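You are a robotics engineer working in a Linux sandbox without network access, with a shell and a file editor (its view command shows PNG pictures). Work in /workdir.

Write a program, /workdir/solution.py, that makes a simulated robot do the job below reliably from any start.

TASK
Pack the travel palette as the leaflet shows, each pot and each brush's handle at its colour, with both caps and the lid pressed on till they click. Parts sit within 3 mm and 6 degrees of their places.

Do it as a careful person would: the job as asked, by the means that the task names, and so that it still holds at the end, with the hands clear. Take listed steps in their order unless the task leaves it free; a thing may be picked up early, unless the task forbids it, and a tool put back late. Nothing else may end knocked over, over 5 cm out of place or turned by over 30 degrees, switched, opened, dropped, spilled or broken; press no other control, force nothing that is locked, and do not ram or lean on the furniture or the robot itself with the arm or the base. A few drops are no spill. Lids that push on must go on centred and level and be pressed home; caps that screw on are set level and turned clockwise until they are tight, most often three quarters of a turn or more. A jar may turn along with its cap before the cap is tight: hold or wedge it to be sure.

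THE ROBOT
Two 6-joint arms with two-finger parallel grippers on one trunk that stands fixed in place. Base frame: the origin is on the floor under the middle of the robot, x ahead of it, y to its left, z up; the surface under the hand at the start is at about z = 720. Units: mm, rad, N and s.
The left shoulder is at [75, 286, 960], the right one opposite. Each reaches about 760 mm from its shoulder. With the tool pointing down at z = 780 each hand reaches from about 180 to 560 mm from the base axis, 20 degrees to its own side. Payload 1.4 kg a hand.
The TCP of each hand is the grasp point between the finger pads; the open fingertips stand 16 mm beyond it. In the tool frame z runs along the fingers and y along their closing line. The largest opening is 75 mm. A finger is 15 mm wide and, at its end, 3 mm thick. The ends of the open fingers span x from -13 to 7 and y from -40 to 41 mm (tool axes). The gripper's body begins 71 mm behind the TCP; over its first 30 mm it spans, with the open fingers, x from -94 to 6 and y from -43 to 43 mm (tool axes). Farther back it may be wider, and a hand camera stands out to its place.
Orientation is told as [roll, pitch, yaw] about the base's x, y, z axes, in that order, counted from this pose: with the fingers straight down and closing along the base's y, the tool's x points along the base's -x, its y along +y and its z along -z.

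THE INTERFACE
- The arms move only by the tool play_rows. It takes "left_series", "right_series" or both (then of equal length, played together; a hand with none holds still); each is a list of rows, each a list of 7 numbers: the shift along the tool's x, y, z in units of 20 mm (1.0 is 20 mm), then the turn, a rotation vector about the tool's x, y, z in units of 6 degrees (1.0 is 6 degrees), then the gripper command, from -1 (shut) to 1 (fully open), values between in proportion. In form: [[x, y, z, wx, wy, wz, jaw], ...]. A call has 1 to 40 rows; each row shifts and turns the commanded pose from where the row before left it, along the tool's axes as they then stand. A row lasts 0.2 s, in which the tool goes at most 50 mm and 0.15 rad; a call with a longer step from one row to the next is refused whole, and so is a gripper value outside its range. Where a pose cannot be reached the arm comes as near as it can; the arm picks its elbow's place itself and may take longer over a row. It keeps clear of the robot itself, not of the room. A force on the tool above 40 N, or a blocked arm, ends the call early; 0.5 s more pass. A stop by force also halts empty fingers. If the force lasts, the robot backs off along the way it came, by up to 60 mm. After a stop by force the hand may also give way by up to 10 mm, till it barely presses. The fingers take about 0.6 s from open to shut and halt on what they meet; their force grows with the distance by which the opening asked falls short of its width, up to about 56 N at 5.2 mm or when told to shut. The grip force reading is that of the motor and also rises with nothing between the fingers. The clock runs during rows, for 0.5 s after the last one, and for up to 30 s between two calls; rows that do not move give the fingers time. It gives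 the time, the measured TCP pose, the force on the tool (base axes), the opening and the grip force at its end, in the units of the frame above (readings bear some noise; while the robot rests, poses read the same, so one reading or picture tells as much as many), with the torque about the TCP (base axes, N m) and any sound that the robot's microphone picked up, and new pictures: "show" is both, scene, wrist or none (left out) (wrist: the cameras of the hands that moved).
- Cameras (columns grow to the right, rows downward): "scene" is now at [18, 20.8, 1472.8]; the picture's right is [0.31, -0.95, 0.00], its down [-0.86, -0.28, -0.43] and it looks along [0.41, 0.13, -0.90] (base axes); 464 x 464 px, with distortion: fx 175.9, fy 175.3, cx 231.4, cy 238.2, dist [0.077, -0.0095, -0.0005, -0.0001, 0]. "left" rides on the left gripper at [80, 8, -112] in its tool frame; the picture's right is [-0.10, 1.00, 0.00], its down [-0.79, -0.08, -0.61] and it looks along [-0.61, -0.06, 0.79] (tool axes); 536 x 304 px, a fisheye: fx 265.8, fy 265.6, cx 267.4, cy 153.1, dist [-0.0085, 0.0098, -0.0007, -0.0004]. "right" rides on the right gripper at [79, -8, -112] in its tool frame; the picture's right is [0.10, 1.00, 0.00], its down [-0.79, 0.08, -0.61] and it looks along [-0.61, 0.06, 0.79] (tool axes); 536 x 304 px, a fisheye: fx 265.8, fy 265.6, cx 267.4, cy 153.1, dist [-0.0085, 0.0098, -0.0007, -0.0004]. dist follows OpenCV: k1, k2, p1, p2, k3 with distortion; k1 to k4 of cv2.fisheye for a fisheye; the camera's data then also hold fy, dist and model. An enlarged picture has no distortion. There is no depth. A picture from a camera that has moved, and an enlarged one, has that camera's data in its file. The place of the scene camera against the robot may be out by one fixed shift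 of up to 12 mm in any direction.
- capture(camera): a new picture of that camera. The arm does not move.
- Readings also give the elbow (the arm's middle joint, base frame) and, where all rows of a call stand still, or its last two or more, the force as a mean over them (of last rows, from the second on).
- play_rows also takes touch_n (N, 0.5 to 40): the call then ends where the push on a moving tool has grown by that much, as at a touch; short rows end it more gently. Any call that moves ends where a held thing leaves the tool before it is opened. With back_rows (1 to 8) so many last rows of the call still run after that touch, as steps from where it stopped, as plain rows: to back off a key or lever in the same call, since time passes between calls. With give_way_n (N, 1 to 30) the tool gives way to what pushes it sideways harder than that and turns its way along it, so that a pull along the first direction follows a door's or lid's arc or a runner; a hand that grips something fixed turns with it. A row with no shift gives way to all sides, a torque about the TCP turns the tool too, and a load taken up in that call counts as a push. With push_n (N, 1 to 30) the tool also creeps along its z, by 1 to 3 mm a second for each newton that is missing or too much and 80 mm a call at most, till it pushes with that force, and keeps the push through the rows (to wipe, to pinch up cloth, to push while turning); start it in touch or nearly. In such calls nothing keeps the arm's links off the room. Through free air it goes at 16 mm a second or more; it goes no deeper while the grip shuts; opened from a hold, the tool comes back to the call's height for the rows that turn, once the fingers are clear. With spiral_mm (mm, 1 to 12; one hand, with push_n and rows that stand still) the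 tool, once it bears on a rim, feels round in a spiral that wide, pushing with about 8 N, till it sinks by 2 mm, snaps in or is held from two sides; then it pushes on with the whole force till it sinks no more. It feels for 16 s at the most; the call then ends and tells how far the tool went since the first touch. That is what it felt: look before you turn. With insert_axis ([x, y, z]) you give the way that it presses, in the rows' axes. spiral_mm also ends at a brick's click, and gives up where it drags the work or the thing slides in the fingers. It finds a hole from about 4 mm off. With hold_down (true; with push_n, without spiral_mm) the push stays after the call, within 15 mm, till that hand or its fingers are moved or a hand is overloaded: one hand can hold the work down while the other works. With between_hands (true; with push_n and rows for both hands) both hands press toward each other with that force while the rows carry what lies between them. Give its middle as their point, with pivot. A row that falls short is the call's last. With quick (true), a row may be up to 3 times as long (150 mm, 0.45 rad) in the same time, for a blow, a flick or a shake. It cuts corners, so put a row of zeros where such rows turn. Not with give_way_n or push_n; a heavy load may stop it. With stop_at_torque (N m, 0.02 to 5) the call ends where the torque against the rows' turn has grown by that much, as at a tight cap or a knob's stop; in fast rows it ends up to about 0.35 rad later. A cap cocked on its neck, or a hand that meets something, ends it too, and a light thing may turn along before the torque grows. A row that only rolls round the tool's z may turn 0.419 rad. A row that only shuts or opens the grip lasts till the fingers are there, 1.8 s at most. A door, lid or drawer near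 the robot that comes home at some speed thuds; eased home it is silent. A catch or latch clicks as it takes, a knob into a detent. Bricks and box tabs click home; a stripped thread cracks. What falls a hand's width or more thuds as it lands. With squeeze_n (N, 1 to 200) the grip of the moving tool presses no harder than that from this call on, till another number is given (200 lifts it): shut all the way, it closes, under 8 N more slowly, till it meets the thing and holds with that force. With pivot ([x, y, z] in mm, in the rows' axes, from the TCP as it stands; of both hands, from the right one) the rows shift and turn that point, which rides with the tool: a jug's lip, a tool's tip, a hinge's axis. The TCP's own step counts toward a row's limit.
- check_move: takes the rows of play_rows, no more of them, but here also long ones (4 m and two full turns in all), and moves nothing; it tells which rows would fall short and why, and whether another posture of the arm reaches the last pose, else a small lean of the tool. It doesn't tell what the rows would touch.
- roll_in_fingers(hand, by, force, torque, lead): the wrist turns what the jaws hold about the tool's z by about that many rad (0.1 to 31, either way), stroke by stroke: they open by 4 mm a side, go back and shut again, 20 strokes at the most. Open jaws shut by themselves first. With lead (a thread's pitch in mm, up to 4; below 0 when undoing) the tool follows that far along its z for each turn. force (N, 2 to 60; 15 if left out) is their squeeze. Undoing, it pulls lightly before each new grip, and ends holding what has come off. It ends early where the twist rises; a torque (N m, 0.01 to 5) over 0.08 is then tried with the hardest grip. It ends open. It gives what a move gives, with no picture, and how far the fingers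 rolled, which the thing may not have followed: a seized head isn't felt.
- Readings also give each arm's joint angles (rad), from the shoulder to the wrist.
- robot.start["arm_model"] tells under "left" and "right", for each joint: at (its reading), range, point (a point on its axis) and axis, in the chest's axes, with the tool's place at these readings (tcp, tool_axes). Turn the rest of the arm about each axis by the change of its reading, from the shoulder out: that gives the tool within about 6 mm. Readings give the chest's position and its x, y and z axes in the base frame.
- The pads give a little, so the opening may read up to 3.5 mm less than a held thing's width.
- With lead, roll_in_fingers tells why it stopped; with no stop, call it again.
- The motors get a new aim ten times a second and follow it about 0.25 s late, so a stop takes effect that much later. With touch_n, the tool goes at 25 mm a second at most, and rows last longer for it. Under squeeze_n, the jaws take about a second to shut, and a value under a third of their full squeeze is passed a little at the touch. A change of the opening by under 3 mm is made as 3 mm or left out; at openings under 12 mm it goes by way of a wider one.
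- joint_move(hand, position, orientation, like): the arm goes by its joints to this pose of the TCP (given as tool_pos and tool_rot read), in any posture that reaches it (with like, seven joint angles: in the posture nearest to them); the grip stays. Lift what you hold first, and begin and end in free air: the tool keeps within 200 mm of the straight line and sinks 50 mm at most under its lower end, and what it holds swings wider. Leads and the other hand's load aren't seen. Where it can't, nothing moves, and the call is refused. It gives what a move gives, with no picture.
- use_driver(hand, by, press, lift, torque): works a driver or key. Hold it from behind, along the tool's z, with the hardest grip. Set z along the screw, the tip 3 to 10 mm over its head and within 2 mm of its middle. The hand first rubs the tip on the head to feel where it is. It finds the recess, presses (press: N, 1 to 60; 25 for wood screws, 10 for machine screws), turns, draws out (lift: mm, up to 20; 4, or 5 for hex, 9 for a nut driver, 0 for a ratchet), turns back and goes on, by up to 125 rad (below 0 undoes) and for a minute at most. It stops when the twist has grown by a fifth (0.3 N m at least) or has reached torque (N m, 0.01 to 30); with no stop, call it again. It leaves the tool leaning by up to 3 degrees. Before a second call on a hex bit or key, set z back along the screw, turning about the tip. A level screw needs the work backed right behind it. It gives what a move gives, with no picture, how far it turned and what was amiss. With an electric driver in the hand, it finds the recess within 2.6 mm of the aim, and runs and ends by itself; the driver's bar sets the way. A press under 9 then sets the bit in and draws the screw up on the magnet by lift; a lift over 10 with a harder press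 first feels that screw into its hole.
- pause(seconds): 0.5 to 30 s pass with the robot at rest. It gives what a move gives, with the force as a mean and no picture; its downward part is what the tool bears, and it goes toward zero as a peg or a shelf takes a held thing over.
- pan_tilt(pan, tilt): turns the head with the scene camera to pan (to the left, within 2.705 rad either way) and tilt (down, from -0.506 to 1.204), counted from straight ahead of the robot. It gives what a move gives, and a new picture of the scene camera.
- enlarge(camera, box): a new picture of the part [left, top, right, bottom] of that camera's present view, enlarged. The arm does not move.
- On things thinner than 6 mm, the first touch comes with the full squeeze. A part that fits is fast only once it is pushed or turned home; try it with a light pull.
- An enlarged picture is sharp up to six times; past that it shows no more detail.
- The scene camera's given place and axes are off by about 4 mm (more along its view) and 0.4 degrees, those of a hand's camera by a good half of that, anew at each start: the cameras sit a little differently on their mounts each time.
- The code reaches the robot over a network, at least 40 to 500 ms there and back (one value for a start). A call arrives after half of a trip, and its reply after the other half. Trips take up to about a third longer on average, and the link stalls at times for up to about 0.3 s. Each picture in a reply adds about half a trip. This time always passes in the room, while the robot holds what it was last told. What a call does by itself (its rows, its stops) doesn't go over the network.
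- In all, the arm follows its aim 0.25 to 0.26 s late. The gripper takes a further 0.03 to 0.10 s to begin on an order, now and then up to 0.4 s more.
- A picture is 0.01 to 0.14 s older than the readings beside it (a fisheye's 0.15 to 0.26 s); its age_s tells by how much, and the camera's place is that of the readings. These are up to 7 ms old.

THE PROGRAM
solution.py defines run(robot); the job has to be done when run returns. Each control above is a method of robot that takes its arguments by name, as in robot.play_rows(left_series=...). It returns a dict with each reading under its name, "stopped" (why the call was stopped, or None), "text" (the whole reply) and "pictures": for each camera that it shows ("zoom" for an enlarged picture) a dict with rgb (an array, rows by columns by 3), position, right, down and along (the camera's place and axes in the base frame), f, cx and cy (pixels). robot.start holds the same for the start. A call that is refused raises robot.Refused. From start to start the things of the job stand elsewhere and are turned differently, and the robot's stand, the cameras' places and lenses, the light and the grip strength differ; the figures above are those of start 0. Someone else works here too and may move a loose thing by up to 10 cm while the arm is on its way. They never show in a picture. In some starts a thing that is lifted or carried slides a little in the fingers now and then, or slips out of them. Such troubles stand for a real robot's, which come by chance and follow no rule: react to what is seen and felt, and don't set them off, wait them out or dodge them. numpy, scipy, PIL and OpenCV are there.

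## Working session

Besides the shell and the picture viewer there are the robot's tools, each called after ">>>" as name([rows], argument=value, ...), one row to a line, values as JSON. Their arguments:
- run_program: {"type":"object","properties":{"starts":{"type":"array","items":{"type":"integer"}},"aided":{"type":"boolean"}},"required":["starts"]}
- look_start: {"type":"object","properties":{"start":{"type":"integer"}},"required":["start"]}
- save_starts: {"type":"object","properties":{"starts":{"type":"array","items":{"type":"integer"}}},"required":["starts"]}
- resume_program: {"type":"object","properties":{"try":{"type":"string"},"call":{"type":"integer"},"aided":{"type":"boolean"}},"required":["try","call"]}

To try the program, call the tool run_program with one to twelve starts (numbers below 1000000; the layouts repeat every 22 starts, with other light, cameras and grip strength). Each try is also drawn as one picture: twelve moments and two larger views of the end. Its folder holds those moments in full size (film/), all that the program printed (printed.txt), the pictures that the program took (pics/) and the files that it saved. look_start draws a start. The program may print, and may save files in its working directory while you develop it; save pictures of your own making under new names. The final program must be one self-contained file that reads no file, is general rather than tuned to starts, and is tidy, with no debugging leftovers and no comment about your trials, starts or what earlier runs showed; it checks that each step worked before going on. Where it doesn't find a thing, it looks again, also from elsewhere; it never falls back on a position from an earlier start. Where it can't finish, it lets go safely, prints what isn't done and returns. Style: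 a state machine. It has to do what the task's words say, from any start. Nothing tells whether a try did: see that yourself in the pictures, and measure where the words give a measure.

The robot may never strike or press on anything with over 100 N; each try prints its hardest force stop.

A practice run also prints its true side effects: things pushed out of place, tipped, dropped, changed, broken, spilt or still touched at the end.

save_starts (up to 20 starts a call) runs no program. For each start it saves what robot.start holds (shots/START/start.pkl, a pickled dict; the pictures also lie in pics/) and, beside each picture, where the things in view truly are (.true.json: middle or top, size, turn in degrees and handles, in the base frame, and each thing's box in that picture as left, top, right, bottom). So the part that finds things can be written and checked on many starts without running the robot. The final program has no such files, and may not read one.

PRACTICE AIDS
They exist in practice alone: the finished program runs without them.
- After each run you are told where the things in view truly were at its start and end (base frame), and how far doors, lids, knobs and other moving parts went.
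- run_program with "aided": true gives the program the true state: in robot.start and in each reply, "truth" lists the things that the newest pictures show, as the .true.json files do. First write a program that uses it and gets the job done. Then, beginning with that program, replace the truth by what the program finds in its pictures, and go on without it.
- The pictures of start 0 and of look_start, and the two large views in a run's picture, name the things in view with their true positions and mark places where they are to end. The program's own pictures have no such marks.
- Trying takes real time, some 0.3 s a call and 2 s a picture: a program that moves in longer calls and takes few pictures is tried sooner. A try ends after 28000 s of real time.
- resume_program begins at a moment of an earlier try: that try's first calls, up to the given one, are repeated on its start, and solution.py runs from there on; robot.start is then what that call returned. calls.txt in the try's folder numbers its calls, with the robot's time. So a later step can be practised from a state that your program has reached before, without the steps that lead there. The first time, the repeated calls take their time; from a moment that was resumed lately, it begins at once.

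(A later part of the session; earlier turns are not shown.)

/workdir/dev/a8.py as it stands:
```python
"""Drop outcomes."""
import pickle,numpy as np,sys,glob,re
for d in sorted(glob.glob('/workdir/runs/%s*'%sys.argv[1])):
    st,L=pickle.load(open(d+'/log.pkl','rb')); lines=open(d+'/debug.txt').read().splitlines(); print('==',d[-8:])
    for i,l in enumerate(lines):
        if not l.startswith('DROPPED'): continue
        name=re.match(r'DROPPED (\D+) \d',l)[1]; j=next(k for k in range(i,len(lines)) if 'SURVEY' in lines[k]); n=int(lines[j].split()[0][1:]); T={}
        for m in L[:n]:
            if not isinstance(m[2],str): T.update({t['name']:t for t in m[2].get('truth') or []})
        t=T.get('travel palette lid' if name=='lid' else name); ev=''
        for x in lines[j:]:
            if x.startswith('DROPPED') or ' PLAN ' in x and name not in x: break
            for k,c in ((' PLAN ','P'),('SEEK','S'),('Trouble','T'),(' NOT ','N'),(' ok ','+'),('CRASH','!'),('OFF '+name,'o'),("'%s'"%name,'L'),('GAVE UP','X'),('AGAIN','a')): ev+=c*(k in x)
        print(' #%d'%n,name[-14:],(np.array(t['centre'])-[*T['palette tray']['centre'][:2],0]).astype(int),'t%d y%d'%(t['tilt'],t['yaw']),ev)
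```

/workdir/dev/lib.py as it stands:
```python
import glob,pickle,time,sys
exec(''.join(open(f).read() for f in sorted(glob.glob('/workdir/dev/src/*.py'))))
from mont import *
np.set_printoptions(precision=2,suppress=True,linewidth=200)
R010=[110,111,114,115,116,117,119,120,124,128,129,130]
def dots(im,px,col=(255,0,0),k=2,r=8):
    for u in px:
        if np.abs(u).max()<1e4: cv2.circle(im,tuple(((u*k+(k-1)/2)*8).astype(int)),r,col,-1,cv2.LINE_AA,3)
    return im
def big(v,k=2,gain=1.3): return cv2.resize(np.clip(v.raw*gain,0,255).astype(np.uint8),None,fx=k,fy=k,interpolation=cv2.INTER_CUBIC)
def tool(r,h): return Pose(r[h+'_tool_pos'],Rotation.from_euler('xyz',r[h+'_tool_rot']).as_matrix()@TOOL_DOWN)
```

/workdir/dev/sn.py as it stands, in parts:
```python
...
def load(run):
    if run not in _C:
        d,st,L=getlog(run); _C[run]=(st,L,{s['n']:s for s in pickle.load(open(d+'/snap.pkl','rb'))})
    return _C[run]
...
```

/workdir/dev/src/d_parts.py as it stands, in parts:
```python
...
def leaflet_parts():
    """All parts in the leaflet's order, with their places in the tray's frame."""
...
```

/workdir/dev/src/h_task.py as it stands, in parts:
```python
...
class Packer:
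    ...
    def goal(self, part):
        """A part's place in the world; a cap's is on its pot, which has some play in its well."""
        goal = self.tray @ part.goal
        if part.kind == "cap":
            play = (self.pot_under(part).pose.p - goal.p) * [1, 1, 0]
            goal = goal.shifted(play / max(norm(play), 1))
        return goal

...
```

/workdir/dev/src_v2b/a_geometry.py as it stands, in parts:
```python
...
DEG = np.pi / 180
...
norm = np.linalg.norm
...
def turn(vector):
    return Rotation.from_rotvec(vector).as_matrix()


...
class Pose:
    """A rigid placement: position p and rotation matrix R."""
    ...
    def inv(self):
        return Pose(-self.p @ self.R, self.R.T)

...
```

View /workdir/runs/021_start221/film.png

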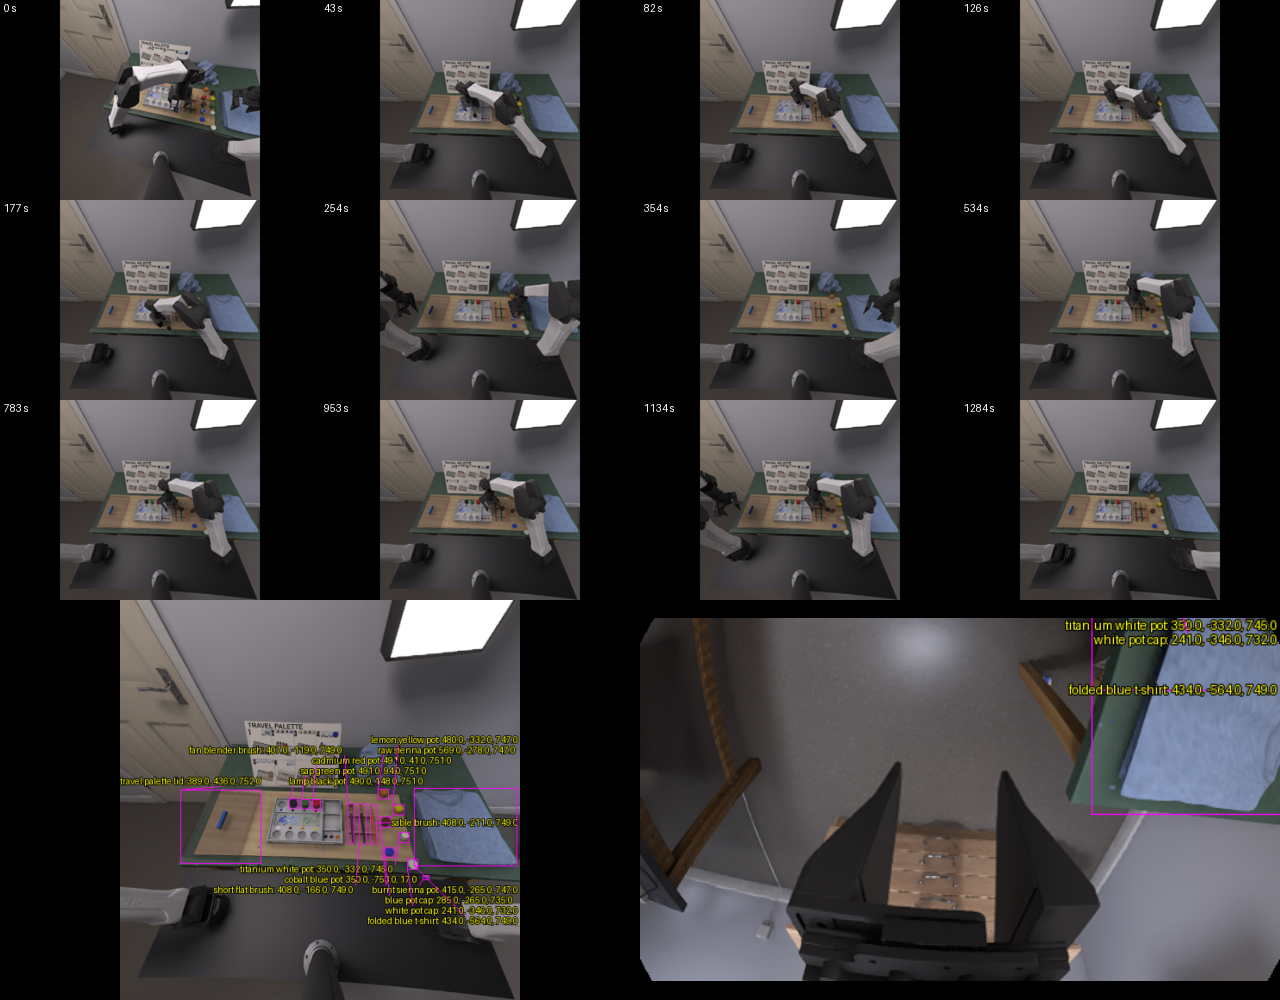

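```bash
cd /workdir/dev; export OMP_NUM_THREADS=1; cp -r src src_v2c; cat x4.py; python a8.py 019 | cut -c1-170; python sn.py 020_start225 549 552 461 400
```

```text
# dev only: drops parts on purpose to practise the recovery
_rng = np.random.default_rng(); _DROP = {'on': False, 'n': {}}
_tv = Packer.travel
def _travel(P, pose):
    k = P.part and P.part.name
    if P.held is not None and P.move.place is not P.move.source and _DROP['n'].get(k, 0) < 1:
        _DROP['on'] = True; _DROP['n'][k] = 1; P.troubles -= 1
    _tv(P, pose)
Packer.travel = _travel
_pl = Arm.play
def _play(s, wishes, **k):
    if _DROP['on']:
        _DROP['on'] = False; n = min(int(_rng.integers(4, 9) if _rng.random() < .65 else _rng.integers(4, len(wishes) + 1)), len(wishes) - 1)
        _pl(s, wishes[:n]); s.least_opening = None; s.jaw = 2 * (s.opening + 5) / FULL_OPENING - 1; _pl(s, (wishes + wishes[-1:])[n:n + 2])
        s.jaw = -1.0; _pl(s, [s.wish] * 3); print('DROPPED', PK.part.name, n, len(wishes), s.tool.p)
        raise Trouble('dropped')
    _pl(s, wishes, **k)
Arm.play = _play
def _main(P):
    ch = Packer.choose; skipped = []
    def choose(s):
        p = next((p for p in s.parts if not p.packed), None)
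        if p and p.attempts >= 10:
            t = s.robot.truth.get('travel palette lid' if p.kind == 'lid' else p.name)
            print('Not d GAVE UP', p.name, t['centre'], t['tilt'], t['yaw']); p.packed = True; skipped.append(p)
        for p in skipped: p.packed = True
        return ch(s)
    Packer.choose = choose
    P.run()
== 9_start0
 #36 admium red pot [ 200 -325  737] t89 y-2 !
== _start12
 #39 admium red pot [ 105 -335  747] t0 y110 P+
 #93 sap green pot [  23 -381  747] t0 y-86 P+
 #155 lamp black pot [ 197 -403  737] t89 y-38 PPPTP+
 #277 obalt blue pot [ 76 121 755] t46 y-23 L!
== _start17
 #38 admium red pot [-137 -273  747] t0 y-78 PP+
 #100 sap green pot [ -36 -367  746] t89 y-125 PPP+
 #196 lamp black pot [ 154 -410  746] t89 y-81 PPP+
 #302 obalt blue pot [  -5 -267  745] t0 y-96 P+
 #356 mon yellow pot [  72 -356  747] t0 y-83 P+
 #409 raw sienna pot [ 212 -431  737] t89 y-76 PPP+
 #503 rnt sienna pot [-14  69 753] t89 y156 PPP+
 #608 nium white pot [ -68 -408  745] t0 y-91 PTP+
 #679 white pot cap [-170 -378  733] t26 y106 PP+
 #763 blue pot cap [-131 -347  735] t0 y-88 
 #865 ort flat brush [  -8 -244  749] t90 y90 XPNP
 #915  blender brush [   2 -104  750] t94 y75 X
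== 9_start3
 #38 admium red pot [ 129 -284  746] t89 y150 PPPP+
 #149 sap green pot [   1 -412  747] t0 y-90 PP+
 #230 lamp black pot [ 105 -340  747] t0 y-95 PP+
 #310 obalt blue pot [ -64 -346  745] t0 y-90 PP+
 #387 mon yellow pot [  65 -411  747] t0 y-90 P+
 #436 raw sienna pot [-55 -12 762] t0 y-66 L!
== 9_start8
 #41 admium red pot [  60 -342  747] t0 y-91 P+
 #101 sap green pot [   2 -409  747] t0 y-90 PP+
 #175 lamp black pot [ -12 -267  758] t44 y-81 oPToPToPToPTL!
== 9_start9
 #39 admium red pot [ 78 -40 756] t62 y-76 LS!
```

View /workdir/pics/m.png

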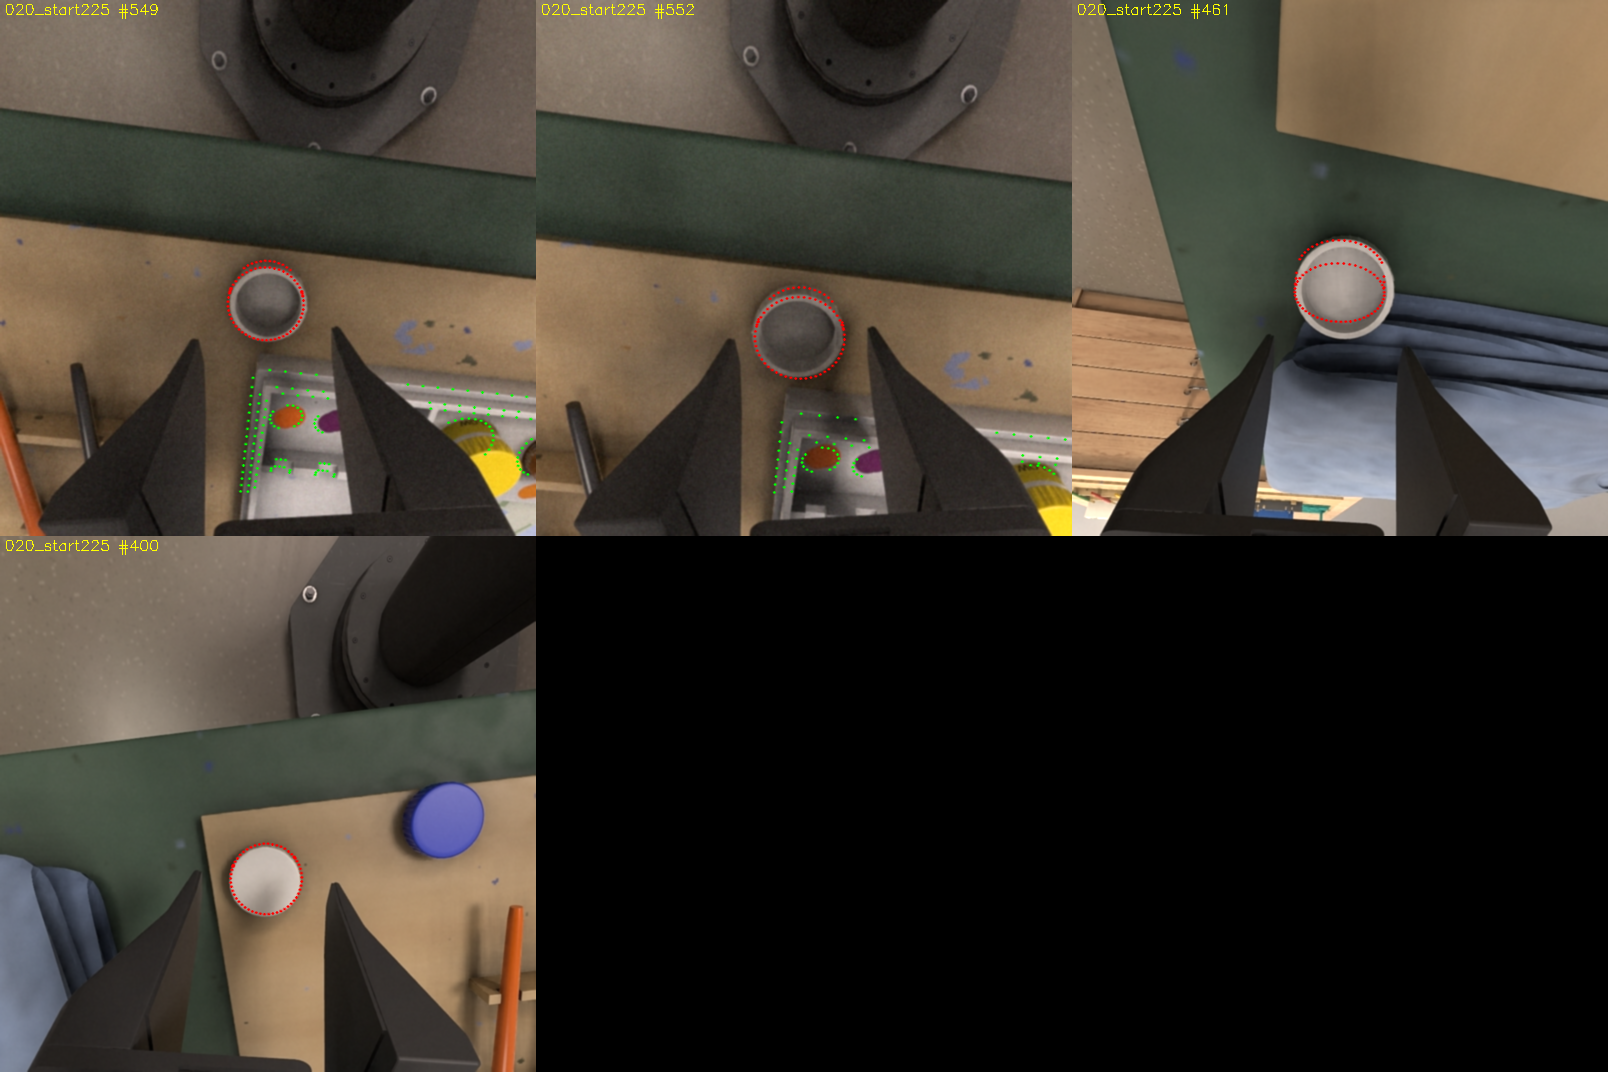

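```bash
cd /workdir/dev; export OMP_NUM_THREADS=1; cat > a9.py <<'EOF'
"""final truth vs goal in the tray's frame (aided runs)"""
from sn import *
np.set_printoptions(precision=1,suppress=True,linewidth=220)
parts=leaflet_parts()
for d in sorted(sum([glob.glob('/workdir/runs/%s_*'%a) for a in sys.argv[1:]],[])):
    st,L=pickle.load(open(d+'/log.pkl','rb')); T={}; T0={t['name']:t for t in st.get('truth',[])}
    for n,k,r in L:
        if not isinstance(r,str):
            for t in r.get('truth') or []: T[t['name']]=t; T0.setdefault(t['name'],t)
    tr=T['palette tray']; F=Pose([*tr['centre'][:2],729],turn(Z*(tr['yaw']+90)*DEG)); out=[];w=0;wt=0
    for p in parts:
        t=T['travel palette lid' if p.kind=='lid' else p.name]; e=F.inv(np.array(t['centre'],float))-p.goal.p
        if p.kind=='brush': out.append('%.0f,%.0f t%.0f'%(e[0],e[1],t['tilt']))
        else: w=max(w,norm(e[:2])); wt=max(wt,t['tilt'])
    print(d[-12:],'tray moved',np.array(tr['centre'][:2])-T0['palette tray']['centre'][:2],tr['yaw'],'worst other %.1f tilt %.0f |'%(w,wt),' | '.join(out))
print(T['fan blender brush'])
EOF
python a9.py 020 021
```

```text
020_start220 tray moved [0. 0.] -90.0 worst other 1.6 tilt 0 | 1,1 t90 | 1,-0 t90 | 0,1 t90
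020_start223 tray moved [1. 0.] -90.0 worst other 2.1 tilt 0 | 0,1 t90 | 1,-0 t90 | 0,1 t90
020_start224 tray moved [-1.  0.] -90.0 worst other 1.9 tilt 0 | 1,-1 t90 | 1,1 t90 | 1,-0 t90
020_start225 tray moved [0. 0.] -90.0 worst other 497.8 tilt 180 | -7,-160 t90 | -7,-77 t91 | -7,-153 t90
020_start226 tray moved [0. 0.] -90.0 worst other 1.8 tilt 0 | 1,-0 t90 | -1,-0 t90 | 1,1 t90
020_start228 tray moved [0. 0.] -90.0 worst other 1.6 tilt 0 | 0,1 t90 | -1,-0 t90 | 1,-0 t90
020_start229 tray moved [0. 0.] -90.0 worst other 2.1 tilt 0 | 0,1 t90 | 1,-0 t90 | 0,-0 t90
020_start230 tray moved [ 1. -1.] -90.0 worst other 1.7 tilt 0 | 2,1 t90 | 2,2 t90 | 2,2 t90
020_start231 tray moved [-2.  4.] -90.0 worst other 1.6 tilt 0 | 0,-0 t90 | -1,1 t90 | -1,1 t90
020_start232 tray moved [0. 1.] -90.0 worst other 314.0 tilt 0 | -1,-1 t90 | 1,-0 t90 | 4,-1 t90
020_start235 tray moved [0. 0.] -90.0 worst other 1.1 tilt 0 | 1,1 t90 | 0,1 t90 | 0,-0 t90
020_start239 tray moved [0. 0.] -90.0 worst other 1.7 tilt 0 | 0,1 t90 | 0,1 t90 | 1,1 t90
021_start221 tray moved [0. 0.] -90.0 worst other 965.8 tilt 90 | -7,-160 t90 | -8,-87 t90 | -7,-153 t90
021_start222 tray moved [0. 0.] -90.0 worst other 1.9 tilt 0 | 0,-0 t90 | 0,1 t90 | 1,1 t90
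021_start225 tray moved [0. 0.] -90.0 worst other 1.9 tilt 0 | 0,1 t90 | 0,1 t90 | 1,1 t90
021_start227 tray moved [0. 0.] -90.0 worst other 1.7 tilt 0 | 1,1 t90 | 2,-0 t90 | 0,-0 t90
021_start228 tray moved [0. 0.] -90.0 worst other 1.6 tilt 0 | 0,-0 t90 | 1,1 t90 | 0,1 t90
021_start233 tray moved [0. 0.] -90.0 worst other 1.9 tilt 0 | 0,1 t90 | 0,1 t90 | 1,1 t90
021_start234 tray moved [0. 0.] -90.0 worst other 1.9 tilt 0 | -1,1 t90 | -1,-0 t90 | 1,1 t90
021_start236 tray moved [0. 0.] -90.0 worst other 1.2 tilt 0 | 1,1 t90 | -1,-0 t90 | 0,-0 t90
021_start237 tray moved [1. 0.] -90.0 worst other 1.8 tilt 0 | -2,1 t90 | -1,1 t90 | 0,1 t90
021_start238 tray moved [0. 0.] -90.0 worst other 1.2 tilt 0 | -1,1 t90 | -1,1 t90 | 0,1 t90
021_start240 tray moved [1. 0.] -90.0 worst other 1.8 tilt 0 | -1,1 t90 | -1,1 t90 | 1,-0 t90
021_start241 tray moved [0. 0.] -90.0 worst other 1.1 tilt 0 | -1,-0 t90 | 0,-0 t90 | 2,1 t90
{'name': 'fan blender brush', 'centre': [465.0, 18.0, 748.0], 'size': [31.0, 11.0, 195.0], 'yaw': -90.0, 'tilt': 90, 'foot_top_z': [739.0, 756.0]}
```

```bash
cd /workdir/dev; export OMP_NUM_THREADS=1; cat > a10.py <<'EOF'
"""brush box height over time (roll)"""
from sn import *
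for d in sorted(sum([glob.glob('/workdir/runs/%s*'%a) for a in sys.argv[1:]],[])):
    st,L=pickle.load(open(d+'/log.pkl','rb')); H={}
    for i,(n,k,r) in enumerate(L):
        if not isinstance(r,str):
            for t in r.get('truth') or []:
                if 'brush' in t['name']:
                    h=int(t['foot_top_z'][1]-t['foot_top_z'][0]); l=H.setdefault(t['name'][:3]+str(t['size'][:2]),[])
                    if not l or l[-1][1]!=h: l.append((i+1,h,int(t['centre'][2])))
    print(d[-8:],' | '.join(k[:3]+' '+' '.join('%d%s'%(h,'^' if z>751 else '') for i,h,z in l) for k,l in sorted(H.items())))
print(list(H))
EOF
python a10.py 020 021
```

```text
start220 fan 17 21 22^ 23^ 22^ 21^ 23^ 24^ 23 22 21 17 | sab 13 14 13^ 14 13 | sho 14 13 15^ 14^ 15^ 14^ 15^ 16^ 14 16^ 14^
start223 fan 17 18^ 17^ 18^ 17^ 18^ 17 18^ 19^ 17^ 18 17 12 17 | sab 13 14 15^ 14^ 13^ 14^ 15^ 13^ 14 13 | sho 14 15^ 13^ 14^ 15^ 14^
start224 fan 17 22 23 24 23 25^ 24^ 25^ 24^ 23 24 25 26 | sab 13 14^ 13^ 15^ 13^ 15^ 13^ 14 13 14^ 15^ 14^ 13^ 14^ 15^ 13^ 12^ 14 12 13 | sho 14 16 17 18 17 19^ 18^ 19^ 18^ 17^ 16^ 17 18 19 17
start225 fan 17 19 14 20 28^ 32^ 15 12 11 12 17 | sab 13 | sho 14
start226 fan 17 18^ 17^ 18^ 19^ 18^ 19^ 18 16 17 18 19^ 20^ 18^ 19^ 20^ 19^ 17 | sab 13 14^ 13^ 14 13 12 13 | sho 14 13^ 14 13 14
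start228 fan 17 18^ 19^ 18^ 17^ 18^ 17^ 18^ 17^ 18^ 17 18 17 | sab 13 14^ 13^ 14^ 15^ 14^ 13 14 15 13 | sho 14 15^ 14^ 15^ 14^
start229 fan 17 16 17^ 16^ 17^ 16 17 18 19^ 17^ 18^ 17^ 18^ 17^ 18^ 17 18 17 | sab 13 14^ 15^ 13^ 14^ 13^ 14^ 13^ 14^ 13^ 15^ 14 13 14 15 14 13 14^ 13^ 14 13 14 13 | sho 14 13^ 15^ 14^ 16^ 14^ 16^ 15^ 14^ 15^ 14 15^ 14^ 13^ 14
start230 fan 17 16 17^ 18^ 17^ 19^ 18^ 17^ 18^ 17 16 17 18^ 17^ 18^ 17^ 18^ 17 18 17 18 17^ 18^ 17^ 16^ 17^ | sab 13 14 15^ 14^ 13^ 14^ 15^ 14^ 13 | sho 14 16^ 14^ 15^ 14^ 15^ 14 15^ 13^ 14^ 15^ 14^ 13^ 14
start231 fan 17 18^ 17^ 19^ 18^ 17^ 18 17 | sab 13 15^ 14 13 | sho 14 15^ 14^ 17^ 15^ 14^ 15^ 14^ 15^ 16^ 15 14 15^ 13^ 14
start232 fan 17 19^ 17^ 18^ 17^ 18 17 18^ 17^ 18 17 16 18 19 17 | sab 13 14^ 13^ 14^ 13^ 14 13 14 13 | sho 14 15^ 14^ 13^ 15^ 14^ 15^ 14
start235 fan 17 19^ 17^ 18 17 18 17 | sab 13 15^ 13^ 14^ 13^ 14 13 | sho 14 15^ 14^ 13 14
start239 fan 17 18^ 17^ 18^ 17^ 18^ 17 | sab 13 14^ 13^ 15^ 13^ 14^ 13^ 15^ 14^ 15^ 14^ 13^ 14^ 13 | sho 14 16^ 14^ 16^ 14^ 15 14
start221 fan 17 | sab 13 | sho 14
start222 fan 17 16 17^ 18^ 17^ 18^ 17 18 17 | sab 13 14 13^ 14^ 13^ 14^ 13^ 14^ 15^ 13^ 14^ 13 | sho 14 13^ 14^ 13^ 14^ 15^ 14
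start225 fan 17 16 17^ 18^ 19^ 17^ | sab 13 14^ 15^ 14^ 13^ 15^ 14^ 13^ 14^ 13^ 14^ 13 14^ 15^ 14^ 13^ 14^ 13^ 14^ 13 | sho 14 15^ 16^ 15^ 14^ 13^ 14^ 15 14
start227 fan 17 18^ 17^ 18^ 17^ | sab 13 14^ 13^ 14^ 13^ 12^ 13^ | sho 14 13^ 14^
start228 fan 17 18^ 17^ | sab 13 14^ 13^ 14^ 15^ 14^ 13 | sho 14 15^ 14^ 15^ 14 15 14
start233 fan 17 18^ 17^ 18 17 | sab 13 14 13^ 14^ 13^ 15^ 14 13 | sho 14 15^ 14^ 15^ 14^
start234 fan 17 19^ 18^ 17^ 18^ 17^ | sab 13 14 13^ 14^ 13^ 14 13 | sho 14 15^ 14^ 15^ 14^ 13^ 14^
start236 fan 17 28^ 29^ 28^ 29^ 27^ 29^ 26^ 27^ 26^ 21^ 16 18 17 18^ 17 16 17 | sab 13 12 13^ 12^ 13^ 12 13 | sho 14
start237 fan 17 18^ 17 18 17 | sab 13 14^ 13^ 14^ 13 | sho 14 15 14
start238 fan 17 18 17^ 18^ 17^ 18 17 | sab 13 | sho 14 15^ 13^ 14^
start240 fan 17 18^ 17^ 18^ 17^ | sab 13 12^ 13^ 14^ 13^ 14 13 14 13 | sho 14 15^ 14^ 13 14
start241 fan 17 18^ 19^ 17^ 18^ 17^ 16^ 17^ | sab 13 14^ 13^ 14^ 13^ | sho 14 15^ 14^ 16^ 14^
['sho[14.0, 11.0]', 'fan[31.0, 11.0]', 'sab[11.0, 11.0]']
```

```bash
cd /workdir; ls; ls dev; ls runs | tail -30; cat dev/build.sh; wc -l dev/src/*.py; df -h /workdir | tail -1
```

```text
__pycache__
data
dev
pics
runs
shots
solution.py
start0
tab.py
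P.pkl
P2.pkl
a1.py
a10.py
a2.py
a3.py
a4.py
a5.py
a6.py
a7.py
a8.py
a9.py
anch.pkl
anch_016_start13.pkl
anch_016_start20.pkl
base.py
build.sh
bundle.py
cal010.pkl
cam.py
e1.py
e10.py
e11.py
e12.py
e13.py
e14.py
e15.py
e16.py
e17.py
e18.py
e19.py
e2.py
e20.py
e21.py
e22.py
e23.py
e24.py
e25.py
e26.py
e27.py
e28.py
e29.py
e3.py
e30.py
e31.py
e32.py
e33.py
e34.py
e35.py
e36.py
e37.py
e4.py
e40.py
e41.py
e42.py
e43.py
e44.py
e45.py
e46.py
e5.py
e6.py
e7.py
e8.py
e9.py
ed.py
keep.sh
kfit.py
kfit2.py
lib.py
mksnap.py
mont.py
o1.txt
o2.txt
p1.py
p2.py
p3.py
p4.py
poses.pkl
poses.py
rp.py
sn.py
src
src_v1
src_v2a
src_v2b
src_v2c
sv.py
t1.py
t10.py
t11.py
t12.py
t13.py
t14.py
t15.py
t16.py
t2.py
t3.py
t4.py
t5.py
t6.py
t7.py
t8.py
t9.py
x1.py
x2.py
x3.py
x4.py
z_debug.py
019_start0
019_start12
019_start17
019_start3
019_start8
019_start9
020_start220
020_start223
020_start224
020_start225
020_start226
020_start228
020_start229
020_start230
020_start231
020_start232
020_start235
020_start239
021_start221
021_start222
021_start225
021_start227
021_start228
021_start233
021_start234
021_start236
021_start237
021_start238
021_start240
021_start241
#!/bin/bash
cd /workdir/dev
if [ "$1" = final ]; then cat src/*.py > ../solution.py; else cat src/*.py z_debug.py $@ > ../solution.py; fi
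python -m py_compile ../solution.py && wc -l ../solution.py
  115 dev/src/a_geometry.py
  196 dev/src/b_view.py
  153 dev/src/c_tray.py
  282 dev/src/d_parts.py
  112 dev/src/e_ground.py
  374 dev/src/f_arm.py
  193 dev/src/g_plan.py
  532 dev/src/h_task.py
 1957 total
/dev/vda        252G  6.7G   75G   9% /
```

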